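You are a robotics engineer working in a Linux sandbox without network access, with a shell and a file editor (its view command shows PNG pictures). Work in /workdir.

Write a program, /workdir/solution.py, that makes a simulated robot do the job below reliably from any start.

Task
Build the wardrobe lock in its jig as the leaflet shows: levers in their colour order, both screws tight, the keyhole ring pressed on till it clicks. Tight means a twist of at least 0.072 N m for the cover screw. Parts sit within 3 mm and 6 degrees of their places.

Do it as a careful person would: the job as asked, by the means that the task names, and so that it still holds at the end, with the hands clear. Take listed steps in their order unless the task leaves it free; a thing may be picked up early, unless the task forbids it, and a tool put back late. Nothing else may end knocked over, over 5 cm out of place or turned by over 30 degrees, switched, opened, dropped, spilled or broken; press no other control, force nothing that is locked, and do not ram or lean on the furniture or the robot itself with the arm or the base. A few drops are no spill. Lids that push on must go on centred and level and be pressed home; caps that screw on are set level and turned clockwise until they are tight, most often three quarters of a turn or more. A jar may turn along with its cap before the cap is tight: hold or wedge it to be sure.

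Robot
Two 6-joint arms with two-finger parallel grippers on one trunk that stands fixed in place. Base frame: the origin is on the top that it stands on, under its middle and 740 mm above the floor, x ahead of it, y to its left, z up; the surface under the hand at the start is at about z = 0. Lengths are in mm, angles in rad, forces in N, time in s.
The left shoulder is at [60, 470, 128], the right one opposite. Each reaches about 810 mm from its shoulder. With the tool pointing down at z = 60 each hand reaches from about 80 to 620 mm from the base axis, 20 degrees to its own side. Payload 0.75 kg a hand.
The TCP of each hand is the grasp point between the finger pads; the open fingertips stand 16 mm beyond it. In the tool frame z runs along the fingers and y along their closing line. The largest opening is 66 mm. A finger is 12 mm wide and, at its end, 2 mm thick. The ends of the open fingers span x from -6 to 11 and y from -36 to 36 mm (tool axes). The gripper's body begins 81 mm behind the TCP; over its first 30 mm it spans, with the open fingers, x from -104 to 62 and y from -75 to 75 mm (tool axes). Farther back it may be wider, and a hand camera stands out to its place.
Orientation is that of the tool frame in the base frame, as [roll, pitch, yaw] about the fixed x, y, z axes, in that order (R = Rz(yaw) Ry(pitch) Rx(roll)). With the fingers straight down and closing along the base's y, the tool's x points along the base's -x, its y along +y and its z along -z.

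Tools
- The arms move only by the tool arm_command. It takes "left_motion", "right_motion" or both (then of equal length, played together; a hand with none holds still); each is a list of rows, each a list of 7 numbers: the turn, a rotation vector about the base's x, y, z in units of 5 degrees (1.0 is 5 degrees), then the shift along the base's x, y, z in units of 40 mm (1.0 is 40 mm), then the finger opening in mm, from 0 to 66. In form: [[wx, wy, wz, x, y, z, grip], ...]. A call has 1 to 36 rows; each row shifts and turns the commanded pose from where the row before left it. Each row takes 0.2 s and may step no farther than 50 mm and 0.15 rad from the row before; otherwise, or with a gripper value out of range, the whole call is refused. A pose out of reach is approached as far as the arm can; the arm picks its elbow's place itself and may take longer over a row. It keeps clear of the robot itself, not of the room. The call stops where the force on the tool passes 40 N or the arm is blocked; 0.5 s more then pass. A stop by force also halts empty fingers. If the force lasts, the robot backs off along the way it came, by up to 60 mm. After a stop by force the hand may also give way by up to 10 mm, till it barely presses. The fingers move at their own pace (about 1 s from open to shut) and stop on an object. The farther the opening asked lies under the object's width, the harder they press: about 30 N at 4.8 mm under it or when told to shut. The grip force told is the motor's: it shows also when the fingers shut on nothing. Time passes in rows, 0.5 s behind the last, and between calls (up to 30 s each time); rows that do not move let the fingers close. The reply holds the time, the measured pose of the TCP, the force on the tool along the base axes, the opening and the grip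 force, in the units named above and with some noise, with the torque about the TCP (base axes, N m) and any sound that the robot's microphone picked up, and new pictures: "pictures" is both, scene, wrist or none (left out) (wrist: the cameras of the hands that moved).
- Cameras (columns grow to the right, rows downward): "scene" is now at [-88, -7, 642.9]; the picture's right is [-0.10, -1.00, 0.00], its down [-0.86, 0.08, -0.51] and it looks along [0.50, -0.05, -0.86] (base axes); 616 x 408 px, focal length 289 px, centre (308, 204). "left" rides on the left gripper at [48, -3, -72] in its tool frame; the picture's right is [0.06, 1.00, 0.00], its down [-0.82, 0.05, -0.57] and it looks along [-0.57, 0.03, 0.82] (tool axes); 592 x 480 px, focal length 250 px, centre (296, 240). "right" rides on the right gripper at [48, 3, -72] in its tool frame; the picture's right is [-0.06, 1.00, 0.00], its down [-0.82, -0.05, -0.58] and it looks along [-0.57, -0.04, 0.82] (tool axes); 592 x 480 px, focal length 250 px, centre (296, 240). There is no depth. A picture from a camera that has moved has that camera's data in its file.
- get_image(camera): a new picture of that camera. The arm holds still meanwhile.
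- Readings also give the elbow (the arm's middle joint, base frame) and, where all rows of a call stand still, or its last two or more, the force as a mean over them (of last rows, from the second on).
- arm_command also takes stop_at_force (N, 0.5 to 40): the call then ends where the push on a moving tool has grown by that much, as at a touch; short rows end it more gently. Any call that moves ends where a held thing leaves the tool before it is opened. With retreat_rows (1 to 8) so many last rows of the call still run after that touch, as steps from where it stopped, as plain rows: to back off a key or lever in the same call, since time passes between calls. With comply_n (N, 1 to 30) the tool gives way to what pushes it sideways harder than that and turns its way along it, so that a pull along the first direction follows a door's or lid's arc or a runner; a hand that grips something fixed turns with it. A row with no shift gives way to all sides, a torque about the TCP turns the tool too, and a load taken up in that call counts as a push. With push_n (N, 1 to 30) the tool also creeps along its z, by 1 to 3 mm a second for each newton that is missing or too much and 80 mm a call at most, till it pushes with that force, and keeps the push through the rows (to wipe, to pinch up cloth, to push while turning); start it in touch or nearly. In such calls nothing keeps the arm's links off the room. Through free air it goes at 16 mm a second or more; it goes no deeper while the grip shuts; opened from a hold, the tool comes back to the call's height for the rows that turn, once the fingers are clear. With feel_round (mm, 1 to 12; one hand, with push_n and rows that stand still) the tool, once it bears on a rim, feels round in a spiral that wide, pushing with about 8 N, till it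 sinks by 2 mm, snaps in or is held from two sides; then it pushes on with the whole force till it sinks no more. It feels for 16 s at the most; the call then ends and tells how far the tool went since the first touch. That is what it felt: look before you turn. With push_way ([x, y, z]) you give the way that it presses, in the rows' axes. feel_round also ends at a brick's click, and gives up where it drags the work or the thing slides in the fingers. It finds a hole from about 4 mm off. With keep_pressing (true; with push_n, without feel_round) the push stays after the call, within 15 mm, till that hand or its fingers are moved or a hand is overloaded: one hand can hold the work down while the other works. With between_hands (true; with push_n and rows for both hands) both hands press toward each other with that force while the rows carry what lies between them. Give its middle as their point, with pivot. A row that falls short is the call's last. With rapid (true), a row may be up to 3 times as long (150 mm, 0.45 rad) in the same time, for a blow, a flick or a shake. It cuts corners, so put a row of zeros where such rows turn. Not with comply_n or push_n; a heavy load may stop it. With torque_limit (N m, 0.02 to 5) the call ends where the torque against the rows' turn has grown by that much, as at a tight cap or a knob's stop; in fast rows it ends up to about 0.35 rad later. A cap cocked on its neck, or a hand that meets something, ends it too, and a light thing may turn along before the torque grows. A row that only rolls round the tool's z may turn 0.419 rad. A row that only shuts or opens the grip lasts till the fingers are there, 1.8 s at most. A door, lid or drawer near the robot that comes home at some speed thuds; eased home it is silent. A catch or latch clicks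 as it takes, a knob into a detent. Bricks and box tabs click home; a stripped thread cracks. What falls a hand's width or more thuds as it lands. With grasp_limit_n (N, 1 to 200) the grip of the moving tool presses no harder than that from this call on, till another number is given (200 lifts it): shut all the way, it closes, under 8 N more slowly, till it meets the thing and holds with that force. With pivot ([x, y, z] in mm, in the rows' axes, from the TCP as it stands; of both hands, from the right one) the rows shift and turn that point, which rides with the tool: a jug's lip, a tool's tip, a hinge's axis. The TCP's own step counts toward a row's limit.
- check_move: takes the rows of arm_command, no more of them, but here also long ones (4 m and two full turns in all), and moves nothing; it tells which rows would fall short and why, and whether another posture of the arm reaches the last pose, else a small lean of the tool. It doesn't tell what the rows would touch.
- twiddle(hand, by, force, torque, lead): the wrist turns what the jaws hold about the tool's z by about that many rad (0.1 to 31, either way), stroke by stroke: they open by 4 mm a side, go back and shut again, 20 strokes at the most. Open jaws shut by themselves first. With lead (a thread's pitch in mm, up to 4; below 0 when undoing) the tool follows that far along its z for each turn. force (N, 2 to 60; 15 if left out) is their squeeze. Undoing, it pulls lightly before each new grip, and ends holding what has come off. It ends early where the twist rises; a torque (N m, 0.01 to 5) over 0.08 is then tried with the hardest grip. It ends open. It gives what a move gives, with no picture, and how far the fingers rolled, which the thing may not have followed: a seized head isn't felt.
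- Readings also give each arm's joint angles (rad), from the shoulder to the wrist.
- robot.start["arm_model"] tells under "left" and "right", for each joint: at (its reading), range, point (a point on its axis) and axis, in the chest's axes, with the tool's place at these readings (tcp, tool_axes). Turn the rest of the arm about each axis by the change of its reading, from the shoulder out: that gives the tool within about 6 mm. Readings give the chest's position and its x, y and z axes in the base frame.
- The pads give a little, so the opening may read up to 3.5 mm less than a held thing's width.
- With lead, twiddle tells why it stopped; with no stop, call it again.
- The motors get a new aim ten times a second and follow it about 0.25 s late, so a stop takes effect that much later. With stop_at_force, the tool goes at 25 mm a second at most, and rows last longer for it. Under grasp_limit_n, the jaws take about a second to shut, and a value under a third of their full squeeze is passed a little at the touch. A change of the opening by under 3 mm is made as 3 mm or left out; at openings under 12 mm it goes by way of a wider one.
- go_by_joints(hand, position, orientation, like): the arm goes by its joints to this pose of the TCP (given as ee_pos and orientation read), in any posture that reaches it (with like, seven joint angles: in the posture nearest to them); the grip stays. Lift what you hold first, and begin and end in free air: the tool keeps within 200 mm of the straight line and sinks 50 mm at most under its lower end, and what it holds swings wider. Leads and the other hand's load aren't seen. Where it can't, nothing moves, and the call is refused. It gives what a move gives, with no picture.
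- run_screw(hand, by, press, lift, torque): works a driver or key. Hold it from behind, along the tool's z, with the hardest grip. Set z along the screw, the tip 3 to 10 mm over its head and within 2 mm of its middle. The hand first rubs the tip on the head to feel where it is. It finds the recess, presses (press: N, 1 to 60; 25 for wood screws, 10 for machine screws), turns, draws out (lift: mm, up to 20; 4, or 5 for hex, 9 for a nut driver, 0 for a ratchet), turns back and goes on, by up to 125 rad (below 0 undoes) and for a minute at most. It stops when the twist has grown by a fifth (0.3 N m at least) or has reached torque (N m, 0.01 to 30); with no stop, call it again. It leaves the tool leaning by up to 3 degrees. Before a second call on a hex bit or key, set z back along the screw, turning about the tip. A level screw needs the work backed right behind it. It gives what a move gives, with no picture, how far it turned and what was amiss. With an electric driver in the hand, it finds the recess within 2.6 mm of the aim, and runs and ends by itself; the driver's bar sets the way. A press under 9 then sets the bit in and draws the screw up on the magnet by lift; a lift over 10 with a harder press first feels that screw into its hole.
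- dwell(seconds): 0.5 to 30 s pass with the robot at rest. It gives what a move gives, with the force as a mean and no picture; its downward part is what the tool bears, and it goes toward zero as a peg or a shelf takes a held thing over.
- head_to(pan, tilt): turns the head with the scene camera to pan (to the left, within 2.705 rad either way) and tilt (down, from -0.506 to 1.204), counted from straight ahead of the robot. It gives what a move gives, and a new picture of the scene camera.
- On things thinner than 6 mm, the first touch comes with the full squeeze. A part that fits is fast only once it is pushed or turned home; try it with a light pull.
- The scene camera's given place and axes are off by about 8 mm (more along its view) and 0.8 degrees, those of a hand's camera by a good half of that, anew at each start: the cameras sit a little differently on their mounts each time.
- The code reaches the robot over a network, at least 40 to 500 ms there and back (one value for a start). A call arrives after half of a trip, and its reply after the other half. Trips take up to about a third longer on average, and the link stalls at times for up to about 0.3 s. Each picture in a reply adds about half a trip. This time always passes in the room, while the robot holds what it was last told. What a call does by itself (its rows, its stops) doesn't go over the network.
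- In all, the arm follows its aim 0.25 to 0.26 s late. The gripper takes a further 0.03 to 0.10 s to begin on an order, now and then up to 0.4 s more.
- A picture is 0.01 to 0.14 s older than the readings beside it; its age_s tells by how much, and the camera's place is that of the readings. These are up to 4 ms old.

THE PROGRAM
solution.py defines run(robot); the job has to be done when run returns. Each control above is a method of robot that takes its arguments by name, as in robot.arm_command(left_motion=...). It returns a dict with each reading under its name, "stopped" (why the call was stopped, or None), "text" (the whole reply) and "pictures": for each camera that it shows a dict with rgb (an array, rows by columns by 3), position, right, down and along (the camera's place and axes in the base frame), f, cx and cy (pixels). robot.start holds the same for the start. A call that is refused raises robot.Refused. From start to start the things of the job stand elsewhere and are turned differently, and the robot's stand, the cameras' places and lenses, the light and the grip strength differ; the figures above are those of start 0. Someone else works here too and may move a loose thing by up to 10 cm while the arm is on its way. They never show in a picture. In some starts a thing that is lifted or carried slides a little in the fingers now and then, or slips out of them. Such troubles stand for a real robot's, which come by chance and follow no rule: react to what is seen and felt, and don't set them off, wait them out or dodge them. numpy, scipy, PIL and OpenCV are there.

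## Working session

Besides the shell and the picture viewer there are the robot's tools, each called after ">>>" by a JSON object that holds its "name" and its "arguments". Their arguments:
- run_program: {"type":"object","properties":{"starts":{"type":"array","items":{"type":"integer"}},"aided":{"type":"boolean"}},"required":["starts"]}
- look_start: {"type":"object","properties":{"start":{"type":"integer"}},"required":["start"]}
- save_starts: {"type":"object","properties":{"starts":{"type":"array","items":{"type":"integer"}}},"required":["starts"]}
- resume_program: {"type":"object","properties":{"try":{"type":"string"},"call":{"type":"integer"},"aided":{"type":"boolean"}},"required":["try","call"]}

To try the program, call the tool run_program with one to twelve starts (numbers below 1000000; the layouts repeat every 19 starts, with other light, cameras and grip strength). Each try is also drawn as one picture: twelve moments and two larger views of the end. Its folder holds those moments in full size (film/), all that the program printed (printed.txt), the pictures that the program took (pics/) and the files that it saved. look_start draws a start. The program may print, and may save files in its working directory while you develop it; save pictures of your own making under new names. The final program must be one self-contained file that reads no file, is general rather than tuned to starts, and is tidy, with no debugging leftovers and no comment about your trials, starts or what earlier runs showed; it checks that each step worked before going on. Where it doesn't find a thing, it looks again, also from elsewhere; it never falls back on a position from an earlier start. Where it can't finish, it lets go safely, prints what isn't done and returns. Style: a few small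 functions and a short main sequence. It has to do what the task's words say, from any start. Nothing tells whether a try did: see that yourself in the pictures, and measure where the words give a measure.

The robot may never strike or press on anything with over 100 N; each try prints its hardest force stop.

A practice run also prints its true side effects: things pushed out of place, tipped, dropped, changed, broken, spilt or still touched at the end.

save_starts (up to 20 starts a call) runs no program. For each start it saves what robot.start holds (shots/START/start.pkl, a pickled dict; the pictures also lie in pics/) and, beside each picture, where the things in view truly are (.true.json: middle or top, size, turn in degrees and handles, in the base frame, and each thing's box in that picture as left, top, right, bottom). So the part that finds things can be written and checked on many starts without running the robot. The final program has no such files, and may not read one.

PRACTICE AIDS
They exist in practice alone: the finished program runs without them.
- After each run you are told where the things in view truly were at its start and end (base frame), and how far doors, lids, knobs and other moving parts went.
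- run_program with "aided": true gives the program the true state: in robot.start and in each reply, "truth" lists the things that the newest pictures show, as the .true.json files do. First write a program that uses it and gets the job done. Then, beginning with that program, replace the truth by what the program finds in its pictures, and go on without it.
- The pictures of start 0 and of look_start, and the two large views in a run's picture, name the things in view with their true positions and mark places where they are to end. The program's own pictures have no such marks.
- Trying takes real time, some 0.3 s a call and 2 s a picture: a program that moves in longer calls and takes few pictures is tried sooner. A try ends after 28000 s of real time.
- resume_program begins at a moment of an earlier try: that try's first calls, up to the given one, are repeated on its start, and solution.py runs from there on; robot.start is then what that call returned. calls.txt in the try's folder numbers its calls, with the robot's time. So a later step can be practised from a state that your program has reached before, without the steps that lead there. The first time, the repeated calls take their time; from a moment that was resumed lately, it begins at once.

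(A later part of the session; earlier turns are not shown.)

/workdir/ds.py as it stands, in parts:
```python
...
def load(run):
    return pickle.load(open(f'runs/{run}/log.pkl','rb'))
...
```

```bash
cd /workdir && cat src/30_view.py src/40_kin.py && cat dev.py ds.py
```

```text
# ---------------------------------------------------------------- pictures and edge fits

class View:
    """A picture with the pose of its camera and a mask of the pixels that the fingers leave free."""

    def __init__(self, picture, camera=None):
        self.rgb, self.f = picture["rgb"], picture["f"]
        self.centre = np.array([picture["cx"], picture["cy"]]) - 0.5
        axes = np.array([picture["right"], picture["down"], picture["along"]]).T
        self.camera = pose(picture["position"], axes) if camera is None else camera
        self.free = np.ones(self.rgb.shape[:2], "u1")
        image = cv2.GaussianBlur(self.rgb.astype("f4"), (0, 0), 0.7)
        self.level = np.median(image[:200:3, ::3])
        self.log = np.log(image + 0.5 * self.level + 2)
        grain = norm(np.diff(self.log[:200:2], axis=1), axis=2)
        self.faint = max(0.03, 3.5 * np.median(grain))

    @property
    def eye(self):
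        return self.camera[:3, 3]

    def project(self, points):
        p = apply(inv(self.camera), points)
        return self.f * p[..., :2] / np.maximum(p[..., 2:], 1) + self.centre

    def on_plane(self, pixel, z):
        ray = self.camera[:3, :3] @ np.r_[(pixel - self.centre) / self.f, 1]
        return self.eye + ray * (z - self.eye[2]) / min(ray[2], -0.05)

    def sample(self, image, pixels, how=cv2.INTER_LINEAR):
        return cv2.remap(image, pixels.astype("f4"), None, how)

    def sees(self, points):
        pixels = self.project(points).reshape(1, -1, 2)
        inside = ((pixels > 3) & (pixels < np.array(self.free.shape[::-1]) - 4)).all(2)
        return (inside & (self.sample(self.free, pixels, cv2.INTER_NEAREST) > 0))[0]

    def find_edges(self, pixels, normals, reach):
        """Offset of the likeliest edge along each normal, and its strength from 0 to 1."""
        s = np.arange(-np.ceil(2 * reach) - 1, np.ceil(2 * reach) + 1.1, 0.5)
        line = pixels[:, None] + normals[:, None] * s[:, None]
        across = normals[:, None, ::-1] * (1, -1)
        profile = sum(self.sample(self.log, line + k * across) for k in (-1, 0, 1)) / 3
        slope = norm(profile[:, 2:] - profile[:, :-2], axis=2)
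        before, here, after = slope[:, :-2], slope[:, 1:-1], slope[:, 2:]
        strength = (here >= before) * (here > after) * here ** 2 / (here ** 2 + self.faint ** 2)
        liking = strength * here ** 0.3 * np.exp(-0.5 * (s[2:-2] / reach) ** 2)
        best = np.arange(len(pixels)), liking.argmax(1)
        bend = np.minimum(before[best] + after[best] - 2 * here[best], -1e-6)
        offset = s[2:-2][best[1]] + np.clip(0.25 * (before[best] - after[best]) / bend, -0.3, 0.3)
        return offset, strength[best]


def visible_edges(view, shape, T, others=()):
    """The shape's edge points and tangents that the view shows, in the shape's frame."""
    eye = apply(inv(T), view.eye)
    points, tangents = shape.edges(eye)
    keep = view.sees(apply(T, points)) & (norm(np.cross(tangents, unit(points - eye)), axis=1) > 0.25)
    for other, place in [(shape, T), *others]:
        if keep.any():
            keep[keep] = ~other.hides(apply(inv(place) @ T, points[keep]), apply(inv(place), view.eye))
    return points[keep], tangents[keep]


def edge_terms(view, points, tangents, T, reach):
    """Pixel offsets to the edges found, their strengths, and their slopes to a twist of T."""
    seen = inv(view.camera) @ T
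    p = apply(seen, points)
    pixels = view.f * p[:, :2] / p[:, 2:] + view.centre
    t = tangents @ seen[:3, :3].T
    normals = unit(t[:, :2] - p[:, :2] / p[:, 2:] * t[:, 2:])[:, ::-1] * (1, -1)
    offset, strength = view.find_edges(pixels, normals, reach)
    slope = np.c_[normals, -(normals * p[:, :2]).sum(1) / p[:, 2]] * view.f / p[:, 2:] @ seen[:3, :3]
    return offset, strength, np.c_[slope, np.cross(points, slope)]


class Fit:
    """A fitted pose T, with the share of its edges that were found (score), their number and
    the information matrix about a twist of T."""

    def __init__(self, T, score=0.0, count=0, information=np.zeros((6, 6))):
        self.T, self.score, self.count, self.information = T, score, count, information


def fit_edges(views, shape, T, sigma, others=(), reaches=(4, 3, 2, 1.5, 1, 1, 0.7, 0.7), about=None):
    """Fit the shape's pose from the guess T, which is good to sigma in the frame about."""
    frame = np.eye(4) if about is None else inv(T) @ about
    R, lever = frame[:3, :3], np.cross(np.eye(3), frame[:3, 3])
    to_frame = np.block([[R.T, -R.T @ lever], [np.zeros((3, 3)), R.T]]) / np.array(sigma)[:, None]
    prior, guess = to_frame.T @ to_frame, T
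    for i, reach in enumerate(reaches):
        if i % 3 == 0:
            shown = [(view, *visible_edges(view, shape, T, others)) for view in views]
        terms = [edge_terms(*seen, T, reach) for seen in shown if len(seen[1])]
        if not terms:
            return Fit(guess)
        offset, strength, slope = (np.concatenate(part) for part in zip(*terms))
        step, away = np.zeros(6), to_twist(inv(guess) @ T)
        for _ in range(3):
            weight = strength / (1 + ((offset - slope @ step) / (0.6 * reach)) ** 2) ** 2 / max(1, reach) ** 2
            information = slope.T * weight @ slope
            step = np.linalg.solve(information + prior, slope.T @ (weight * offset) - prior @ away)
        T = T @ from_twist(step)
    score = np.mean(strength * np.exp(-0.5 * ((offset - slope @ step) / 0.7) ** 2))
    return Fit(T, score, len(offset), information)


# ---------------------------------------------------------------- kinematics

JOINTS = [0, 1, 3, 4, 5, 6]
TIP = np.array([3.0, 0.0, 16.0])
DOWN = turn("y", 180)


def spin_z(a):
    c, s = np.cos(a), np.sin(a)
    return np.array([[c, -s, 0], [s, c, 0], [0, 0, 1]])


def spin_y(a):
    c, s = np.cos(a), np.sin(a)
    return np.array([[c, 0, s], [0, 1, 0], [-s, 0, c]])


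class Chain:
    """An arm's six joints: waist, shoulder, elbow and a spherical wrist."""

    def __init__(self, start, hand):
        model = start["arm_model"][hand]
        points = np.array(model["point"]) + start["chest position"]
        self.shoulder, elbow, wrist = points[1], points[3], points[5]
        self.sense = np.sign(model["axis"][0][2])
        self.upper, self.fore = norm(elbow - self.shoulder), norm(wrist - elbow)
        self.hand = norm(np.array(model["tcp"]) + start["chest position"] - wrist)
        upper = elbow - self.shoulder
        out = np.cross(model["axis"][1], (0, 0, 1))
        self.crank = np.arctan2(upper @ out, upper[2]) - model["at"][1]

    def frames(self, q):
        """The joints' places and axes, and the tool's pose."""
        s = self.sense
        waist = spin_z(s * q[0])
        elbow = self.shoulder + waist @ spin_y(q[1] + self.crank)[:, 2] * self.upper
        fore = waist @ spin_y(q[1] + q[2])
        wrist = elbow + fore[:, 2] * self.fore
        rolled = fore @ spin_z(s * q[3])
        R = rolled @ spin_y(q[4]) @ spin_z(s * q[5])
        places = np.array([self.shoulder, self.shoulder, elbow, wrist, wrist, wrist])
        axes = np.array([(0, 0, s), waist[:, 1], waist[:, 1], s * fore[:, 2], rolled[:, 1], s * R[:, 2]])
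        return places, axes, pose(wrist + R[:, 2] * self.hand, R)

    def tool(self, q):
        return self.frames(q)[2]

    def joints(self, T, roll=0.0):
        """The elbow-up joint angles for a tool pose, with the last one nearest to roll."""
        d = T[:3, 3] - T[:3, 2] * self.hand - self.shoulder
        bearing, reach, a, b = np.arctan2(d[1], d[0]), norm(d), self.upper, self.fore
        bend = np.arccos(np.clip((reach ** 2 - a ** 2 - b ** 2) / (2 * a * b), -1, 1))
        lean = np.arctan2(norm(d[:2]), d[2]) - np.arctan2(b * np.sin(bend), a + b * np.cos(bend))
        W = (spin_z(bearing) @ spin_y(lean + bend)).T @ T[:3, :3]
        s = self.sense
        last = s * np.arctan2(W[2, 1], -W[2, 0])
        return np.array([s * bearing, lean - self.crank, bend + self.crank, s * np.arctan2(W[1, 2], W[0, 2]),
                         np.arccos(np.clip(W[2, 2], -1, 1)), roll + (last - roll + np.pi) % (2 * np.pi) - np.pi])
import glob,pickle,sys,json,time
for _f in sorted(glob.glob('/workdir/src/*.py')):
    exec(compile(open(_f).read(),_f,'exec'))
from ds import *
np.set_printoptions(precision=2,suppress=True,linewidth=160)
def overlay(view,items,s=3,box=None,others=(),label=None,margin=15):
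    im=view.rgb; allp=[]
    for shape,T in items:
        P,t=visible_edges(view,shape,T,others)
        if len(P): allp.append(view.project(apply(T,P)))
    allp=np.vstack(allp) if allp else np.array([[0,0],[591,479.]])
    if box is None:
        x0,y0=np.maximum(allp.min(0)-margin,0).astype(int); x1,y1=np.minimum(allp.max(0)+margin,im.shape[1::-1]).astype(int)
    else: x0,y0,x1,y1=box
    if s>20: s=s/max(x1-x0,y1-y0)
    c=crop(im,x0,y0,x1,y1,s,label,0,0.7)
    for u,v in allp:
        cv2.circle(c,(int((u-x0+.5)*s*16-8),int((v-y0+.5)*s*16-8)),12,(255,0,0),-1,cv2.LINE_AA,4)
    return c
def bundle(make,params,free,obs,iters=8,reaches=(3,2,1.5,1,1,.8,.7,.7),psig=1.0):
    """obs: list of [view,T]; refines params and poses"""
    p0=dict(params)
    for it in range(iters):
        reach=reaches[min(it,len(reaches)-1)]
        sh=make(params); eps=1e-4
        shs=[make({**params,k:params[k]+eps}) for k in free]
        n=len(free); H=np.eye(n)/psig**2; g=np.array([p0[k]-params[k] for k in free])/psig**2
        back=[];sc=[]
        for o in obs:
            view,T=o[:2]
            f=fit_edges([view],sh,T,spread(10,10,5,5),reaches=(reach,reach)); T=o[1]=f.T; sc.append(f.score)
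            eye=apply(inv(T),view.eye); P,t=sh.edges(eye)
            keep=view.sees(apply(T,P))&(norm(np.cross(t,unit(P-eye)),axis=1)>.25)&~sh.hides(P,eye)
            off,st,J=edge_terms(view,P[keep],t[keep],T,reach)
            K=[]
            for s2 in shs:
                P2,_=s2.edges(eye)
                K.append(((P2-P)[keep]/eps*J[:,:3]).sum(1) if len(P2)==len(P) else np.zeros(keep.sum()))
            K=np.array(K).T; w=st/(1+(off/(.6*reach))**2)**2
            A=J.T*w@J+np.diag(1/spread(10,10,5,5)**2); B=J.T*w@K
            H+=K.T*w@K-B.T@np.linalg.solve(A,B); g+=K.T@(w*off)-B.T@np.linalg.solve(A,J.T@(w*off))
            back.append((A,B,J.T@(w*off)))
        d=np.linalg.solve(H,g)
        for k,x in zip(free,d): params[k]+=x
        for o,(A,B,b) in zip(obs,back): o[1]=o[1]@from_twist(np.linalg.solve(A,b-B@d))
    print('scores',np.array(sc)); sd=np.sqrt(np.diag(inv(H)))
    print(', '.join(f'{k}={params[k]:.2f}({s:.2f})' for k,s in zip(free,sd)))
    return params
def rough_mask(view):
    g=cv2.GaussianBlur(view.rgb.astype('f4').max(2),(0,0),1)
    m=np.zeros(g.shape,'u1')
    cv2.fillPoly(m,[np.array([[0,215],[215,175],[222,215],[140,480],[0,480]]),np.array([[592,225],[365,180],[358,220],[440,480],[592,480]])],1)
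    view.free=1-m
    return view
def multi(v,sh,T,r=8,n=1,sig=spread(8,6,3,4),reaches=(10,7,5,4,3,2,1.5,1.5),yaws=(0,)):
    best=None
    for dx in np.linspace(-r,r,2*n+1):
      for dy in np.linspace(-r,r,2*n+1):
       for a in yaws:
        f=fit_edges([v],sh,shift(dx,dy,0)@T@turn('z',a),sig,reaches=reaches)
        if best is None or f.score>best.score: best=f
    return best
def V(r): return rough_mask(View(r['pictures'][r['h']]))
import pickle,numpy as np,cv2
def load(run):
    return pickle.load(open(f'runs/{run}/log.pkl','rb'))
def img(r): return r['pictures'][r['h']]['rgb']
def grid(ims,cols,out='v/a.png'):
    H=max(i.shape[0] for i in ims); W=max(i.shape[1] for i in ims)
    rows=(len(ims)+cols-1)//cols
    M=np.zeros((rows*H,cols*W,3),np.uint8)
    for k,i in enumerate(ims): M[k//cols*H:k//cols*H+i.shape[0],k%cols*W:k%cols*W+i.shape[1]]=i
    cv2.imwrite(out,M[:,:,::-1])
def crop(im,x0,y0,x1,y1,s,label=None,ticks=20,gamma=0.75):
    c=cv2.resize(im[y0:y1,x0:x1],None,fx=s,fy=s,interpolation=cv2.INTER_CUBIC)
    c=(255*(c/255.)**gamma).astype(np.uint8)
    if ticks:
        for x in range(-(-x0//ticks)*ticks,x1,ticks):
            X=int((x-x0+.5)*s); cv2.line(c,(X,0),(X,6),(0,255,255),1); cv2.putText(c,str(x),(X-10,16),0,0.33,(0,255,255),1)
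        for y in range(-(-y0//ticks)*ticks,y1,ticks):
            Y=int((y-y0+.5)*s); cv2.line(c,(0,Y),(6,Y),(0,255,255),1); cv2.putText(c,str(y),(8,Y+3),0,0.33,(0,255,255),1)
    if label is not None: cv2.putText(c,str(label),(35,35),0,0.6,(255,255,0),2)
    return c
def camT(p):
    T=np.eye(4); T[:3,:3]=np.array([p['right'],p['down'],p['along']]).T; T[:3,3]=p['position']; return T
def rect(im,Tco,f,z,x0,x1,y0,y1,s,step=10,label=None):
    # Tco: object->camera ; output x right, y up
    xs=x0+(np.arange(int((x1-x0)*s))+.5)/s; ys=y1-(np.arange(int((y1-y0)*s))+.5)/s
    X,Y=np.meshgrid(xs,ys); P=np.stack([X,Y,X*0+z],-1)@Tco[:3,:3].T+Tco[:3,3]
    u=P[...,0]/P[...,2]*f+im.shape[1]/2-.5; v=P[...,1]/P[...,2]*f+im.shape[0]/2-.5
    c=cv2.remap(im,u.astype('f4'),v.astype('f4'),cv2.INTER_CUBIC)
    c=(255*(c/255.)**0.75).astype(np.uint8)
    if step:
      for x in range(-(-x0//step)*step,x1,step):
        cv2.putText(c,str(x),(int((x-x0)*s)-8,12),0,0.35,(0,255,255),1)
        for y in range(-(-y0//step)*step,y1,step):
            cv2.circle(c,(int((x-x0)*s),int((y1-y)*s)),1,(255,0,255),-1)
      for y in range(-(-y0//step)*step,y1,step): cv2.putText(c,str(y),(0,int((y1-y)*s)+4),0,0.35,(0,255,255),1)
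    if label is not None: cv2.putText(c,str(label),(35,35),0,0.6,(255,255,0),2)
    return c
def T4(p,yaw=0):
    a=np.radians(yaw); T=np.eye(4); T[:2,:2]=[[np.cos(a),-np.sin(a)],[np.sin(a),np.cos(a)]]; T[:3,3]=p; return T
```

```bash
cd /workdir && cat arm1.py fit_case.py fit_bolt.py fit_lever.py fit_finger.py; sed -n '/^def run/,$p' solution.py
```

```text
import pickle
np.set_printoptions(precision=2,suppress=True,linewidth=150)
LOW=np.array([-1.2,-0.25,0.5,-1.3,0.35,-2.95]); HIGH=np.array([2.2,1.15,2.9,1.3,2.1,2.95])
class A:
    def __init__(s,robot,h,log):
        s.robot=robot; s.h=h; s.k=Chain(robot.start,h); s.r=robot.start; s.grip=66; s.log=log
        s.qc=s.q()
    def T(s): return pose(s.r[s.h+'_ee_pos'], Rotation.from_euler('xyz',s.r[s.h+'_orientation']).as_matrix())
    def q(s): return s.k.joints(s.T(),s.r[s.h+'_joint angles'][6])
    def rows(s,q,n=None,lift=0):
        T0,T1=s.k.tool(s.qc),s.k.tool(q)
        n=n or int(max(1,np.ceil((norm(T1[:3,3]-T0[:3,3])+2*lift)/30),np.ceil(np.abs(q-s.qc).sum()/0.14)))
        out=[]; P=T0
        for t in np.arange(1,n+1)/n:
            T=pose(T0[:3,3]*(1-t)+T1[:3,3]*t+[0,0,lift*np.sin(np.pi*t)],s.k.tool(s.qc*(1-t)+q*t)[:3,:3])
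            out.append([*map(float,Rotation.from_matrix(T[:3,:3]@P[:3,:3].T).as_rotvec()/rad(5)),*map(float,(T[:3,3]-P[:3,3])/40),s.grip]); P=T
        s.qc=np.array(q); return out
    def hold(s,n=1): return [[0]*6+[s.grip]]*n
    def send(s,rows,**k):
        while len(rows)>36: s.r=s.robot.arm_command(**{s.h+'_motion':rows[:36]}); rows=rows[36:]
        s.r=s.robot.arm_command(**{s.h+'_motion':rows},**k); s.log.append(dict(s.r,h=s.h,qc=s.qc.copy(),q=s.q()))
        if s.r['stopped']: print(s.r['stopped']); s.qc=s.q()
        return s.r
    def view(s,tag,target,yaw,tilt,dist,roll=0,pic='wrist'):
        T=turn('z',yaw)@turn('y',tilt)@turn('x',roll)@DOWN
        T[:3,3]=np.array(target)-T[:3,:3]@(TIP+np.array([-0.57,0,0.82])*dist)
        q=s.k.joints(T)
        if (q<LOW).any() or (q>HIGH).any(): return False
        s.send(s.rows(q,lift=min(50,.3*norm(T[:3,3]-s.T()[:3,3])))+s.hold(),pictures=pic); s.log[-1]['tag']=tag; return True
    def park(s):
        s.send(s.rows(s.k.joints(shift(380,-420*s.k.sense,230)@DOWN),lift=40))
exec(open('dev.py').read())
L=load('006_start10')
def mk(p):
    X,Y,w=52,p['Y'],p['w']; r=p['r']
    wall=[(-X,p['s0'])]+arc(-X+r,-Y+r,r,180,270)+arc(X-r,-Y+r,r,-90,0)+arc(X-r,Y-r,r,0,90)+arc(-X+r,Y-r,r,90,180)+[(-X,p['s1']),(-X+w,p['s1']),(-X+w,Y-w),(X-w,Y-w),(X-w,-Y+w),(-X+w,-Y+w),(-X+w,p['s0'])]
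    f=p['f'];H=p['H']
    pin=lambda k:(p[k+'x'],p[k+'y'],0,[(p[k+'r'],f),(p[k+'r'],p[k+'h']-p['c']),(p[k+'t'],p[k+'h'])])
    boss=[(p['b0'],p['by'],p['bb'],[(p['br'],f),(p['br'],p['bh'])]),(p['b1'],p['by'],p['bb'],[(p['br'],f),(p['br'],p['bh'])])]
    inner=[(-X+w,Y-w),(X-w,Y-w),(X-w,-Y+w),(-X+w,-Y+w),(-X+w,p['s0'])]
    return Shape([(0,H,wall)],[pin('p'),pin('k'),pin('g')]+boss,[loop(box(-X,X,-Y,Y,r),0),[(x,y,f) for x,y in inner],[(-X,p['s0'],f),(-X,p['s1'],f)]],feet=False)
P=dict(Y=29,w=3,r=3,s0=-0.5,s1=20.5,f=2.5,H=20.3,px=32,py=10,pr=2.9,ph=28.5,pt=2.1,c=3,kx=0,ky=-16.5,kr=2.6,kh=16.3,kt=2,gx=-32,gy=-7,gr=2.3,gh=15,gt=1.6,b0=-41,b1=41,by=-18,bb=2.1,br=5.1,bh=20.2)
sh=mk(P); obs=[]
for i in range(40,47):
    v=V(L[i]); b=multi(v,sh,shift(199.5,111.5,-9.5)@turn("z",50.4),r=4,n=2,reaches=(3,2,2,1.5,1.5,1))
    obs.append([v,b.T,i]); print(i,b.score,b.T[:3,3],yaw_of(b.T),tilt_of(b.T))
L0=load('004_start0'); 
for i,r in enumerate(L0):
    if 'taken' in r and i in (22,24,26,40):
        r['h']='right'; v=V(r); b=multi(v,sh,shift(212,-105,7)@turn('z',3)@turn('y',-8),r=12,n=2)
        print(i,b.score,b.T[:3,3],yaw_of(b.T),tilt_of(b.T))
        if b.score>.35: obs.append([v,b.T,i])
P=bundle(mk,P,list(P),obs,iters=16,reaches=(2,2,1.5,1.5,1,1,1,.8),psig=2)
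pickle.dump((P,[o[1:] for o in obs]),open('v/case.pkl','wb'))
sh=mk(P)
grid([overlay(obs[k][0],[(sh,obs[k][1])],500,label=obs[k][2]) for k in (0,3,5)],3)
exec(open('dev.py').read())
L=load('006_start10'); L0=load('004_start0')
def mk(p):
    return Shape([(0,p['t'],box(-52,52,-p['Y'],p['Y'],p['r']),arc(p['px'],p['py'],p['pr']),arc(p['kx'],p['ky'],p['kr']),arc(p['b0'],p['by'],p['br']),arc(p['b1'],p['by'],p['br']))],feet=False)
P=dict(t=2,Y=29,r=3,px=32,py=10,pr=3.3,kx=0,ky=-16.5,kr=6.3,b0=-41,b1=41,by=-18,br=2.8)
sh=mk(P); obs=[]
for i in range(13,19):
    v=V(L[i]); b=multi(v,sh,shift(438,-186,26)@turn('z',-87.5),r=6,n=2,reaches=(5,3,2,2,1.5,1.5,1))
    obs.append([v,b.T,i]); print(i,b.score,b.T[:3,3],yaw_of(b.T),tilt_of(b.T))
for i,r in enumerate(L0):
    if 'taken' in r and i in (28,30,32):
        r['h']='right'; v=V(r); b=multi(v,sh,shift(438,-290,22)@turn('z',-88),r=12,n=2)
        print(i,b.score,b.T[:3,3],yaw_of(b.T),tilt_of(b.T))
        if b.score>.35: obs.append([v,b.T,i])
P=bundle(mk,P,[k for k in P if k!='t'],obs,iters=10,psig=2)
o=[overlay(obs[k][0],[(mk(P),obs[k][1])],500,label=obs[k][2]) for k in (4,)]
def mk(p):
    Y=p['Y']
    plate=[(p['h1'],-Y),(p['n0'],-Y),(p['n0'],p['n2']),(p['n1'],p['n2']),(p['n1'],-Y),(55,-Y),(55,Y),(p['h1'],Y)]
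    head=box(-55,p['h1'],-p['hY'],p['hY']); st=box(p['s0'],p['s1'],p['sy']-p['sY'],p['sy']+p['sY'])
    up=[[(x,y,p['t']),(x,y,p['sh'])] for x,y in st]+[[(x,y,0),(x,y,p['hh'])] for x,y in head]
    return Shape([(0,p['t'],plate,box(p['o0'],p['o1'],p['oy']-p['oY'],p['oy']+p['oY'])),(0,p['hh'],head),(p['t'],p['sh'],st)],lines=up,step=1)
P=dict(t=2,Y=10,h1=-26,hY=10,hh=14,n0=7,n1=17,n2=-5,o0=38.5,o1=48.5,oy=0,oY=3.3,s0=0.5,s1=3.5,sy=0,sY=1.5,sh=17)
sh=mk(P); obs=[]
for i in range(9,14):
    v=V(L[i]); b=multi(v,sh,shift(357,-187,26)@turn('z',-87.5),r=6,n=2,reaches=(5,3,2,2,1.5,1.5,1))
    obs.append([v,b.T,i]); print(i,b.score,b.T[:3,3],yaw_of(b.T),tilt_of(b.T))
for i,r in enumerate(L0):
    if 'taken' in r and i in (28,30,32):
        r['h']='right'; v=V(r); b=multi(v,sh,shift(363,-290,22)@turn('z',-88),r=12,n=3)
        print(i,b.score,b.T[:3,3],yaw_of(b.T),tilt_of(b.T))
        if b.score>.35: obs.append([v,b.T,i])
P=bundle(mk,P,list(P),obs,iters=12,psig=2)
o+=[overlay(obs[k][0],[(mk(P),obs[k][1])],500,label=obs[k][2]) for k in (0,3,4,6,7)]
b=cv2.imread('v/b.png')[:,:,::-1]
grid(o+[b[:,:500],b[:,500:1000],b[:,1000:]],3)
exec(open('dev.py').read())
L=load('006_start10')
C=shift(303,30,10.5)@turn('z',-90)@inv(shift(305,23.5,6.5)@turn('z',-87.8))
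def mk(p):
    Y=p['Y']; r=p['r']; x0=-55.2; g=p['g']; h=p['gh']
    out=arc(0,0,p['R'],-85,85)+[(p['t0'],Y)]+arc(x0+r,Y-r,r,90,180)+arc(x0+r,-Y+r,r,180,270)+[(p['b0'],-Y),(p['b1'],-p['B']),(p['b2'],-p['B']),(p['b3'],-p['b4'])]
    win=[(p['w0'],p['a0']),(p['w1'],p['a0']),(p['w1'],g-h),(p['w2'],g-h),(p['w2'],p['c0']),(p['w3'],p['c0']),(p['w3'],p['c1']),(p['w2'],p['c1']),(p['w2'],g+h),(p['w1'],g+h),(p['w1'],p['a1']),(p['w0'],p['a1'])]
    return Shape([(0,2,out,win,arc(0,0,p['hr']))],lines=[[(p['cb'],-10,2),(p['cb'],10,2)]],step=1,feet=False)
for name,c,yaw,B,g,idx in [('white',(282,208),-90,13,-2,[48,49,50]),('purple',(402,208),-93,14,-1,[51,52]),('black',(342,217),-88,15,0,[49,50,51]),('red',(403,315),-96,16,1,[53,54]),('green',(279,298),-91,17,2,[55,57,58])]:
    P=dict(Y=11,r=2.5,g=g,gh=1,R=8.6,t0=-21,b0=-45,b1=-37,b2=-27,b3=-17.5,b4=10.5,B=B,w0=-46.7,w1=-36.7,w2=-32.8,w3=-25.8,a0=-3.3,a1=5.3,c0=-4.5,c1=6.5,hr=3.3,cb=-20.5)
    obs=[]
    for i in idx:
        v=V(L[i]); v.camera=C@v.camera
        b=multi(v,mk(P),shift(*c,22)@turn('z',yaw)@shift(18,8,0),r=6,n=2,reaches=(5,3,2,2,1.5,1.5,1))
        if b.score>.6: obs.append([v,b.T,i])
    print(name,len(obs)); P=bundle(mk,P,list(P),obs,iters=8,psig=1.5,reaches=(2,2,1.5,1,1,.8))
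o=[]
for i,c in [(19,(178,7,4)),(20,(178,7,4)),(21,(178,7,4)),(22,(478,18,14)),(23,(478,18,14)),(60,(230,237,4)),(61,(230,237,4)),(62,(230,237,4)),(59,(230,237,4)),(63,(480,72,9))]:
    v=V(L[i]); 
    if L[i]['h']=='left': v.camera=C@v.camera
    u,w=v.project(np.array(c,float)).astype(int); print(i,norm(v.eye-c))
    o.append(crop(v.rgb,max(u-45,0),max(w-45,0),u+45,w+45,4,i,10))
grid(o,5)
exec(open('dev.py').read())
from scipy.optimize import least_squares
L=load('006_start10')
def tool(r,h): return pose(r[h+'_ee_pos'],Rotation.from_euler('xyz',r[h+'_orientation']).as_matrix())
groups=[]
for h,idx in [('left',range(63,68)),('right',range(25,30))]:
    groups.append((h,[(View(L[i]['pictures'][h]),L[i][h+'_width']) for i in idx]))
M={'left':[],'right':[]}
for s in range(19):
    st=pickle.load(open(f'shots/{s}/start.pkl','rb'))
    for h in M:
        v=View(st['pictures'][h]); M[h].append(inv(tool(st,h))@v.camera)
        groups.append((h,[(v,st[h+'_width'])]))
for h in M:
    m=M[h][0]@from_twist(np.median([to_twist(inv(M[h][0])@x) for x in M[h]],0)); M[h]=m; print(h,m.round(4).tolist())
def lines(p,w):
    out=[]
    for s in (1,-1):
        f=lambda x,y,z:(x,s*(y+w/2),z)
        out+=[[f(p[0],p[11],16),f(p[1],0,p[10])],[f(p[1],0,p[10]),f(p[2],p[3],-50)],[f(p[0],p[4],16),f(p[5],p[6],-30)]]
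    return out
p=np.array([4.3,-4.3,-28,7,1.2,15,19,0,0,0,16,0.])
poses=[np.eye(4) for g in groups]
def samples(p,w):
    P=[];Tn=[]
    for k,(a,b) in enumerate(lines(p,w)):
        t=np.linspace(.15,.85,8)[:,None] if k%3==0 else np.linspace(.03,.9,30)[:,None]
        a,b=np.array(a),np.array(b); P.append(a+(b-a)*t); Tn.append(unit(b-a)+0*t)
    return np.vstack(P),np.vstack(Tn)
# coarse init per group
for gi,(h,vs) in enumerate(groups):
    for v,w in vs: v.camera=M[h]
def score(gi,T,reach):
    s=0
    for v,w in groups[gi][1]:
        off,st,J=edge_terms(v,*samples(p,w),T,reach); s+=np.mean(st*np.exp(-.5*(off/reach)**2))
    return s/len(groups[gi][1])

G={}
def gmap(v):
    g=np.log(cv2.GaussianBlur(v.rgb.astype('f4').mean(2),(0,0),1.5)+.3*v.level)
    return cv2.Sobel(g,5,1,0),cv2.Sobel(g,5,0,1)
grid3=np.array(np.meshgrid(*[np.arange(-14,14.1,1.)]*3)).reshape(3,-1).T
for gi,(h,vs) in enumerate(groups):
    v,w=vs[0]; P,Tn=samples(p,w); P=P[::2];Tn=Tn[::2]
    n=unit(v.project(P+Tn)-v.project(P))[:,::-1]*(1,-1)
    gx,gy=gmap(v); px=v.project(P[None]+grid3[:,None])
    r=v.sample(gx,px)*n[:,0]+v.sample(gy,px)*n[:,1]
    sg=np.r_[[1]*19,[-1]*15,[-1]*19,[1]*15]
    a=np.tanh(r*sg).mean(1); 
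    if gi==0: flip=1 if a.max()>-a.min() else -1; print('flip',flip)
    poses[gi]=pose(grid3[(a*flip).argmax()])
free=[0,1,2,3,4,5,6]
for it,reach in enumerate([5,4,3,3,2,2,1.5,1,1,1,.8,.8]):
    n=len(free); N=n+6*len(groups); H=np.zeros((N,N)); g=np.zeros(N); sc=[]
    for gi,(h,vs) in enumerate(groups):
        T=poses[gi]; sl=np.r_[0:n,n+6*gi:n+6*gi+6]
        for v,w in vs:
            P,Tn=samples(p,w); keep=np.ones(len(P),bool)
            if w<50: keep[(P[:,2]<-12)&(P[:,0]>0)]=False
            if w<15: keep[P[:,0]<3]=False
            off,st,J=edge_terms(v,P,Tn,T,reach)
            K=np.array([((samples(p+1e-4*np.eye(12)[k],w)[0]-P)/1e-4*J[:,:3]).sum(1) for k in free]).T
            A=np.c_[K,J]; wt=keep*st/(1+(off/(.6*reach))**2)**2/max(1,reach)**2
            H[np.ix_(sl,sl)]+=A.T*wt@A; g[sl]+=A.T@(wt*off); sc.append((st*np.exp(-off**2))[keep].mean())
        pr=1/spread(4,4,.6,.6)**2; s6=sl[n:]; H[s6,s6]+=pr; g[s6]-=pr*to_twist(T)
    d=np.linalg.solve(H+1e-3*np.eye(N),g); p[free]+=d[:n]
    for gi in range(len(groups)): poses[gi]=poses[gi]@from_twist(d[n+6*gi:n+6*gi+6])
print(p); print(np.array(sc))
X=np.array([to_twist(T) for T in poses]); X[:,3:]=np.degrees(X[:,3:])
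print(X[:8]); 
for k in (0,1): print('mean',X[2+k::2].mean(0),'sd',X[2+k::2].std(0),'max',np.abs(X[2+k::2]).max(0))
o=[]
for gi,j in ((0,0),(0,2),(1,0),(1,3)):
    v,w=groups[gi][1][j]
    c=crop(v.rgb,0,160,592,480,1.5,None,40,.5)
    for u,vv in v.project(apply(poses[gi],samples(p,w)[0])): cv2.circle(c,(int(u*1.5),int((vv-160)*1.5)),1,(255,0,0),-1)
    o.append(c)
grid(o,2)
v=groups[0][1][0][0]; v.camera=inv(poses[0])@v.camera
def tri(a,wa,b,wb,s=-1):
    def res(x): return np.r_[v.project(np.array([x[0],s*(x[1]+wa/2),x[2]]))-a, v.project(np.array([x[0],s*(x[1]+wb/2),x[2]]))-b]
    r=least_squares(res,[0,0,0]); return r.x,r.cost
print('tip front',tri((211,186),65.9,(267.5,189),19.9))
print('tip rear',tri((213.5,206),65.9,(268,209),19.9))
print('window apex',tri((193.5,222),65.9,(259,224),19.9))
print('window base',tri((109,413),65.9,(210,415),19.9))
print('rear bend',tri((128,415),65.9,(214,425),19.9))
print('hump inner',tri((82,297),40.1,(160,300),19.9))
print('hump outer',tri((13,305),19.9,(99,312),0))
print('hump top',tri((118,237),40.1,(185,243),19.9))
print('hump top outer',tri((80,230),19.9,(143,233),0))
print('C end',tri((94,230),40.1,(143,234),19.9))
def run(robot):
    log=[]; L=A(robot,'left',log); R=A(robot,'right',log)
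    tr={t['name']:t['centre'] for t in robot.start['truth']}
    c=tr['lock cover']; J=np.array([round((c[0]-138)/50)*50,round((c[1]+190)/50)*50+30,10.]); print('jig',J)
    rng=np.random.default_rng(1)
    L.park(); R.park()
    for a in (R,L):
        n=0
        for yaw in np.tile(np.arange(-170,180,20),3):
            if n>=22: break
            if a.view('jig',J+[*rng.uniform(-40,40,2),0],yaw,rng.uniform(-25,30),rng.uniform(70,150),rng.uniform(-20,20)): n+=1
        q0=a.k.joints(shift(J[0],J[1]-80*a.k.sense,120)@turn('z',90*a.k.sense)@DOWN); T0=a.k.tool(q0)
        a.send(a.rows(q0,lift=30))
        for name,n in [('up15',1),('up15',2),('up15',5),('up30',3),('joint',2)]:
            E=[];D=[];Q=[]
            for i in range(8):
                T=pose(rng.uniform(-1.5,1.5,3))@T0; q=a.k.joints(T)
                qa=q+np.array([15,-50,20,25,25,25])*1e-3 if name=='joint' else a.k.joints(shift(0,0,int(name[2:])+15)@T)
                a.send(a.rows(qa,2)+a.hold(2)+a.rows(q,n)); E.append(a.T()[:3,3]-T[:3,3]); Q.append(a.q()-q)
                T2=shift(0,0,-8)@T; a.send(a.rows(a.k.joints(T2),n)); D.append(a.T()[:3,3]-T2[:3,3])
            E,D=np.array(E),np.array(D)
            print(a.h,name,n,'err',E.mean(0),'sd',E.std(0),'then',(D-E).mean(0),'sd',(D-E).std(0),'q',np.mean(Q,0)*1e3,np.std(Q,0)*1e3)
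        a.park()
    pickle.dump((J,log),open('log.pkl','wb'))
```

View /workdir/start0/pics/000_scene.png

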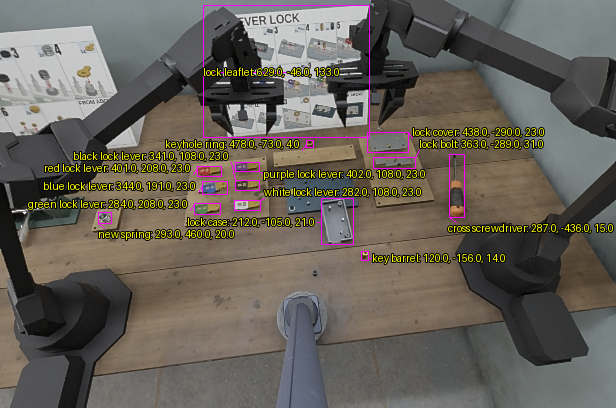

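```bash
cd /workdir && cat > t.py <<'E'
exec(open('dev.py').read())
J,L=load('007_start11')
for i,r in enumerate(L):
    if r['h']=='right' and i<30:
        print(i,r.get('tag'),(r['q']-r['qc'])*1e3,r['qc'], r['text'][:r['text'].find('time_s')][:300].replace('\n','|'))
print(L[3]['text'])
print(L[3].keys())
print(L[3]['truth'])
E
python t.py; cat runs/007_start3/printed.txt | tail -20
```

```text
1 None [ -9.04  22.41 -26.3   13.04  20.21 -12.52] [ 0.15 -0.12  1.7  -0.    1.56  0.15] 
2 jig [  8.11  -3.1    1.89 -20.59  16.78  -3.11] [ 1.32  0.91  0.65 -0.37  1.53  2.52] 
3 jig [ 13.86  33.76 -12.31 -32.07  14.63  22.63] [1.15 0.57 1.02 0.11 1.4  2.02] 
4 jig [  7.14  -0.89  -2.77 -12.27   2.31  13.46] [1.11 0.6  1.12 0.2  1.23 1.25] 
5 jig [  3.34 -23.49  20.56  -3.62 -14.64   8.22] [1.   0.67 1.04 0.36 1.47 0.81] 
6 jig [-2.71 20.79  7.95 11.18 -8.26 -9.67] [ 1.4   0.6   1.11 -0.33  1.45  0.95] 
7 jig [ -3.84  28.99 -14.88  18.06  17.26   7.53] [ 0.97  0.57  1.06  0.19  1.74 -0.22] 
8 jig [ -4.48  36.05 -79.45  28.1   57.22  21.19] [ 0.95  0.87  0.53  0.19  2.07 -0.53] 
9 jig [  -7.97   93.41 -357.02  -51.5   543.14 1192.69] [ 0.95  0.89  0.66  0.31  1.6  -1.99] 
10 jig [  17.48  -39.76  -79.45 -164.09  376.47 1168.7 ] [ 0.95  0.72  0.98  0.16  1.37 -2.39] 
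11 jig [  42.86  -75.27    2.72 -185.06  305.02 1119.95] [ 1.18  0.78  0.76 -0.23  1.56 -2.48] 
12 jig [  71.44  -82.62   29.33 -209.95  292.08 1199.19] [ 1.25  0.61  1.03 -0.37  1.23 -2.64] 
13 jig [  45.5  -565.7   791.22 -105.19 -448.54 1231.14] [ 1.32  0.96  0.51 -0.2   1.85  1.82] 
14 jig [ -65.37 -388.76  480.51   85.52 -257.64 1035.54] [0.96 0.61 1.01 0.53 1.54 1.16] 
15 jig [ -91.3  -345.66  338.29  236.78 -173.07  912.47] [ 1.32  0.42  1.5  -0.19  1.06  0.87] 
16 jig [-155.84 -251.84  112.94  325.28  107.37  847.08] [ 1.21  0.3   1.55 -0.29  1.14  0.1 ] 
17 jig [-128.76 -126.17   68.94  190.77  263.92 1061.14] [ 0.9   0.65  1.07  0.22  1.53 -0.7 ] 
18 jig [ -44.35   -0.59 -192.55   35.37  469.79 1067.5 ] [ 1.08  0.65  0.98 -0.18  1.44 -1.53] 
19 jig [  -9.21   35.9  -224.89  -95.96  486.26 1115.69] [ 0.93  0.52  1.1   0.03  1.37 -2.05] 
20 jig [ -42.28 -371.51  298.57  -87.17  -92.79  174.76] [ 1.22  0.47  1.27 -0.15  1.02  2.89] 
21 jig [-107.36 -452.08  386.15  117.24 -132.05   56.79] [ 1.35  0.68  0.97 -0.26  1.52  1.89] 
22 jig [-137.49 -388.65  277.76  196.04    7.69    3.75] [ 1.33  0.73  1.04 -0.37  1.48  1.24] 
23 jig [-216.17 -156.67  -43.79  183.67  386.29   28.95] [1.08 0.24 1.58 0.29 1.16 0.46] 
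24 None [-123.61  -94.48 -165.99   30.78  475.79   69.88] [ 1.05  0.47  1.27  0.    1.4  -0.52] 
25 None [-121.71  -76.65 -174.89   27.6   477.27   65.09] [ 1.05  0.47  1.26  0.    1.41 -0.52] 
26 None [-121.63  -82.53 -156.95   27.37  469.66   64.66] [ 1.05  0.47  1.28  0.    1.39 -0.52] 
27 None [-119.64  -73.47 -173.85   28.79  479.28   67.79] [ 1.05  0.46  1.28  0.    1.4  -0.52] 
28 None [-119.75  -77.15 -160.14   27.11  473.34   64.87] [ 1.05  0.47  1.3   0.    1.38 -0.52] 
29 None [-123.16  -70.07 -175.16   28.05  479.52   61.42] [ 1.05  0.46  1.28  0.    1.4  -0.52] 
time_s: 23.2
left_ee_pos: [380.3, 421.2, 235.5]
left_orientation: [-3.131, 0.0, 3.14]
left_contact_force: [3.3, -2.0, 5.8]
left_wrist_torque: [0.16, 0.3, 0.0]
left_width: 66.1
left_grasp_force: 0.0
left_joint angles: [0.145, -0.119, 0.0, 1.681, 0.01, 1.578, 0.141]
left_elbow: [83.8, 467.0, 433.1]
right_ee_pos: [259.5, 32.5, 128.8]
right_orientation: [3.084, -0.119, 2.26]
right_contact_force: [9.6, 22.8, 2.5]
right_wrist_torque: [-0.25, 0.02, 0.01]
right_width: 66.1
right_grasp_force: 0.1
right_joint angles: [1.164, 0.606, 0.0, 1.012, 0.08, 1.419, 2.04]
right_elbow: [147.0, -268.1, 341.0]
right joints allow a turn about the tool's z of: [0.873, -5.061]
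chest position: [0.1, 0.1, 127.9]
chest axes: [[1.0, 0.0, 0.0], [0.0, 1.0, 0.0], [0.0, 0.0, 1.0]]
head pan, tilt: [0.082, 0.955]
dict_keys(['stopped', 'text', 'time_s', 'left_ee_pos', 'left_orientation', 'left_contact_force', 'left_wrist_torque', 'left_width', 'left_grasp_force', 'left_joint angles', 'left_elbow', 'right_ee_pos', 'right_orientation', 'right_contact_force', 'right_wrist_torque', 'right_width', 'right_grasp_force', 'right_joint angles', 'right_elbow', "right joints allow a turn about the tool's z of", 'chest position', 'chest axes', 'head pan, tilt', 'truth', 'pictures', 'h', 'qc', 'q', 'tag'])
[{'name': 'lock case', 'centre': [268.0, -181.0, 27.0], 'size': [104.0, 58.0, 29.0], 'yaw': -146.0, 'tilt': 0, 'foot_top_z': [12.0, 41.0]}, {'name': 'lock bolt', 'centre': [363.0, -189.0, 31.0], 'size': [110.0, 20.0, 17.0], 'yaw': -90.0, 'tilt': 0, 'foot_top_z': [22.0, 39.0]}, {'name': 'guide sleeve', 'centre': [488.0, 88.0, 9.0], 'size': [11.0, 11.0, 17.0], 'yaw': -96.0, 'tilt': 0, 'foot_top_z': [0.0, 17.0]}, {'name': 'key barrel', 'centre': [203.0, 160.0, 14.0], 'size': [12.0, 12.0, 28.0], 'yaw': 97.0, 'tilt': 0, 'foot_top_z': [0.0, 28.0]}, {'name': 'red lock lever', 'centre': [406.0, 311.0, 23.0], 'size': [64.0, 27.0, 2.0], 'yaw': -92.0, 'tilt': 0, 'foot_top_z': [22.0, 24.0]}, {'name': 'white lock lever', 'centre': [282.0, 208.0, 23.0], 'size': [64.0, 24.0, 2.0], 'yaw': -90.0, 'tilt': 0, 'foot_top_z': [22.0, 24.0]}, {'name': 'blue lock lever', 'centre': [347.0, 309.0, 23.0], 'size': [64.0, 29.0, 2.0], 'yaw': -84.0, 'tilt': 0, 'foot_top_z': [22.0, 24.0]}, {'name': 'purple lock lever', 'centre': [401.0, 203.0, 23.0], 'size': [64.0, 25.0, 2.0], 'yaw': -91.0, 'tilt': 0, 'foot_top_z': [22.0, 24.0]}, {'name': 'green lock lever', 'centre': [280.0, 308.0, 23.0], 'size':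 [64.0, 28.0, 2.0], 'yaw': -90.0, 'tilt': 0, 'foot_top_z': [22.0, 24.0]}, {'name': 'black lock lever', 'centre': [341.0, 208.0, 23.0], 'size': [64.0, 26.0, 2.0], 'yaw': -90.0, 'tilt': 0, 'foot_top_z': [22.0, 24.0]}, {'name': 'lock cover', 'centre': [429.0, -193.0, 23.0], 'size': [104.0, 58.0, 2.0], 'yaw': -91.0, 'tilt': 0, 'foot_top_z': [22.0, 24.0]}, {'name': 'cover screw', 'centre': [492.0, 256.0, 4.0], 'size': [9.0, 9.0, 14.0], 'yaw': -82.0, 'tilt': 75, 'foot_top_z': [-4.0, 11.0]}, {'name': 'cover screw', 'centre': [440.0, -294.0, 4.0], 'size': [9.0, 9.0, 14.0], 'yaw': 4.0, 'tilt': 75, 'foot_top_z': [-3.0, 10.0]}, {'name': 'keyhole ring', 'centre': [508.0, -236.0, 4.0], 'size': [22.0, 22.0, 8.0], 'yaw': -108.0, 'tilt': 0, 'foot_top_z': [0.0, 8.0]}, {'name': 'new spring', 'centre': [293.0, 560.0, 20.0], 'size': [24.0, 24.0, 16.0], 'yaw': -90.0, 'tilt': 0, 'foot_top_z': [12.0, 28.0]}, {'name': 'bridge plate', 'centre': [333.0, 740.0, 92.0], 'size': [102.0, 26.0, 4.0], 'yaw': -90.0, 'tilt': 0, 'foot_top_z': [90.0, 94.0]}]
jig [250. -20.  10.]
right up15 1 err [-4.08  4.72  4.21] sd [0.66 0.52 1.46] then [ 0.05 -0.01  2.05] sd [0.28 0.4  0.61] q [  3.9    7.28 -24.98  21.54  23.41  -1.66] [1.44 3.12 2.06 0.4  1.91 1.47]
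right up15 2 err [-4.19  4.56  3.28] sd [0.63 0.72 1.02] then [0.04 0.13 2.36] sd [0.27 0.76 0.86] q [  3.84   8.74 -23.87  21.82  22.82  -1.69] [1.98 3.22 2.56 0.46 2.04 2.11]
right up15 5 err [-4.01  4.98  3.46] sd [0.4  0.49 1.08] then [-0.05 -0.23  2.4 ] sd [0.3  0.59 0.93] q [  3.94   8.47 -24.14  21.8   20.96  -1.16] [1.1  2.06 1.94 0.43 1.26 1.39]
right up30 3 err [-4.07  5.43  5.41] sd [0.78 0.41 1.08] then [-0.26 -0.45  0.34] sd [0.43 0.62 0.82] q [  4.62   4.93 -25.74  21.66  21.35  -0.41] [1.75 2.18 3.18 0.47 3.08 1.7 ]
right joint 2 err [-7.4   1.69  1.07] sd [0.6  0.56 0.67] then [2.3  3.59 3.93] sd [0.3  0.23 0.52] q [ 6.85  2.23 -6.69 23.5  18.72  1.98] [1.68 2.13 3.81 1.17 3.11 2.1 ]
left up15 1 err [-0.73  2.74  1.97] sd [0.7  0.69 2.24] then [-0.25  0.47  1.46] sd [0.29 0.4  0.5 ] q [-11.59   2.    -9.52  24.14  26.81 -13.81] [2.32 3.57 3.4  2.19 2.62 2.59]
left up15 2 err [-2.04  2.56  0.26] sd [0.8  0.32 1.6 ] then [ 0.13 -0.04  2.79] sd [0.13 0.32 0.4 ] q [ -8.22   2.34  -4.21  22.84  21.64 -10.37] [1.44 2.33 4.01 0.39 2.69 2.06]
left up15 5 err [-1.27  2.54  1.53] sd [0.37 0.53 1.39] then [-0.15  0.31  2.01] sd [0.23 0.59 0.9 ] q [ -9.69   0.66  -5.96  22.7   22.35 -11.91] [0.94 3.21 2.98 0.79 1.62 1.33]
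left up30 3 err [-1.58  2.68  2.55] sd [0.71 0.19 1.7 ] then [-0.06  0.25  1.7 ] sd [0.21 0.3  0.58] q [ -9.54  -2.56  -4.49  23.54  21.81 -11.25] [1.31 4.07 2.46 0.49 1.86 1.83]
left joint 2 err [-4.52  6.5   3.52] sd [0.61 0.47 0.53] then [ 2.32 -3.61  4.16] sd [0.35 0.37 0.35] q [ -8.54 -19.28  17.95  26.45  15.73 -10.29] [1.54 2.13 3.76 1.34 3.86 2.97]
```

```bash
cd /workdir && cat > t.py <<'E'
exec(open('dev.py').read())
J,L=load('007_start11')
for i in (8,9,13,20):
    print(i,L[i]['stopped'],'|',L[i]['text'][-600:],'\n----')
for s in (3,9,11):
    J,L=load(f'007_start{s}')
    ks=set()
    for r in L: ks|=set(r.keys())
    print(ks)
E
python t.py; sed -n 8,14p runs/007_start11/calls.txt | cut -c1-400
```

```text
8 None | left_joint angles: [0.145, -0.119, 0.0, 1.681, 0.01, 1.578, 0.141]
left_elbow: [83.8, 467.0, 433.1]
right_ee_pos: [321.5, -43.4, 145.5]
right_orientation: [2.793, -0.18, -1.574]
right_contact_force: [-15.1, -20.4, -6.1]
right_wrist_torque: [0.16, -0.19, -0.14]
right_width: 66.1
right_grasp_force: 0.1
right_joint angles: [0.948, 0.908, 0.0, 0.447, 0.215, 2.126, -0.504]
right_elbow: [219.2, -248.1, 266.0]
right joints allow a turn about the tool's z of: [3.491, -2.443]
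chest position: [0.1, 0.1, 127.9]
chest axes: [[1.0, 0.0, 0.0], [0.0, 1.0, 0.0], [0.0, 0.0, 1.0]]
head pan, tilt: [0.082, 0.955] 
----
9 None | ght_orientation: [2.78, -0.01, -1.292]
right_contact_force: [4.9, 5.7, 1.0]
right_wrist_torque: [-0.27, 0.03, 0.02]
right_width: 66.1
right_grasp_force: 0.1
right_joint angles: [0.948, 0.991, 0.0, 0.279, 0.253, 2.15, -0.792]
right_elbow: [225.8, -240.1, 243.1]
right hand out of reach, approached as far as the arm can: row 4 (row 4: joint 5 at its end (1 is at the shoulder); short by 4.0 mm and 0.052 rad)
right joints allow a turn about the tool's z of: [3.84, -2.269]
chest position: [0.1, 0.1, 127.9]
chest axes: [[1.0, 0.0, 0.0], [0.0, 1.0, 0.0], [0.0, 0.0, 1.0]]
head pan, tilt: [0.082, 0.955] 
----
13 None | _force: 0.0
left_joint angles: [0.145, -0.119, 0.0, 1.682, 0.01, 1.578, 0.141]
left_elbow: [83.8, 467.0, 433.1]
right_ee_pos: [218.2, -15.8, 152.4]
right_orientation: [2.834, 0.0, 1.501]
right_contact_force: [-1.2, -6.6, 0.5]
right_wrist_torque: [0.27, 0.07, 0.1]
right_width: 66.1
right_grasp_force: 0.1
right_joint angles: [1.361, 0.398, 0.0, 1.302, -0.307, 1.405, 3.046]
right_elbow: [96.2, -302.8, 382.1]
right joints allow a turn about the tool's z of: [0.0, -6.109]
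chest position: [0.1, 0.1, 127.9]
chest axes: [[1.0, 0.0, 0.0], [0.0, 1.0, 0.0], [0.0, 0.0, 1.0]]
head pan, tilt: [0.082, 0.955] 
----
20 None | ht_orientation: [2.822, -0.505, 1.431]
right_contact_force: [3.1, 9.6, 3.1]
right_wrist_torque: [-0.03, 0.05, -0.01]
right_width: 66.1
right_grasp_force: 0.1
right_joint angles: [1.176, 0.101, 0.0, 1.566, -0.237, 0.925, 3.058]
right_elbow: [94.1, -386.9, 421.1]
right hand out of reach, approached as far as the arm can: row 1 (row 1: joint 6 at its end (1 is at the shoulder); short by 5.0 mm and 0.105 rad)
right joints allow a turn about the tool's z of: [0.0, -6.109]
chest position: [0.1, 0.1, 127.9]
chest axes: [[1.0, 0.0, 0.0], [0.0, 1.0, 0.0], [0.0, 0.0, 1.0]]
head pan, tilt: [0.082, 0.955] 
----
{'right_grasp_force', 'left_width', 'left_joint angles', 'h', 'truth', 'left_elbow', 'left_grasp_force', 'stopped', 'left_orientation', "right joints allow a turn about the tool's z of", 'right_orientation', 'tag', 'time_s', "left joints allow a turn about the tool's z of", 'q', 'right_wrist_torque', 'right_ee_pos', 'right_joint angles', 'right_width', 'left_contact_force', 'qc', 'left_wrist_torque', 'left_ee_pos', 'pictures', 'head pan, tilt', 'text', 'chest axes', 'chest position', 'right_elbow', 'right_contact_force'}
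{'right_grasp_force', 'left_width', 'left_joint angles', 'h', 'truth', 'left_elbow', 'left_grasp_force', 'stopped', 'left_orientation', "right joints allow a turn about the tool's z of", 'right_orientation', 'tag', 'time_s', "left joints allow a turn about the tool's z of", 'q', 'right_wrist_torque', 'right_ee_pos', 'right_joint angles', 'right_width', 'left_contact_force', 'qc', 'left_wrist_torque', 'left_ee_pos', 'pictures', 'head pan, tilt', 'text', 'chest axes', 'chest position', 'right_elbow', 'right_contact_force'}
{'right_grasp_force', 'left_width', 'left_joint angles', 'h', 'truth', 'left_elbow', 'left_grasp_force', 'stopped', 'left_orientation', 'right hand out of reach, approached as far as the arm can', "right joints allow a turn about the tool's z of", 'right_orientation', 'tag', 'time_s', "left joints allow a turn about the tool's z of", 'q', 'right_wrist_torque', 'right_ee_pos', 'right_joint angles', 'right_width', 'left_contact_force', 'qc', 'left_wrist_torque', 'left_ee_pos', 'pictures', 'head pan, tilt', 'text', 'chest axes', 'chest position', 'right_elbow', 'right_contact_force'}
8 31.4 s arm_command
9 35.9 s arm_command
10 39.0 s arm_command
11 40.5 s arm_command
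12 43.4 s arm_command
13 46.2 s arm_command
14 48.9 s arm_command
```

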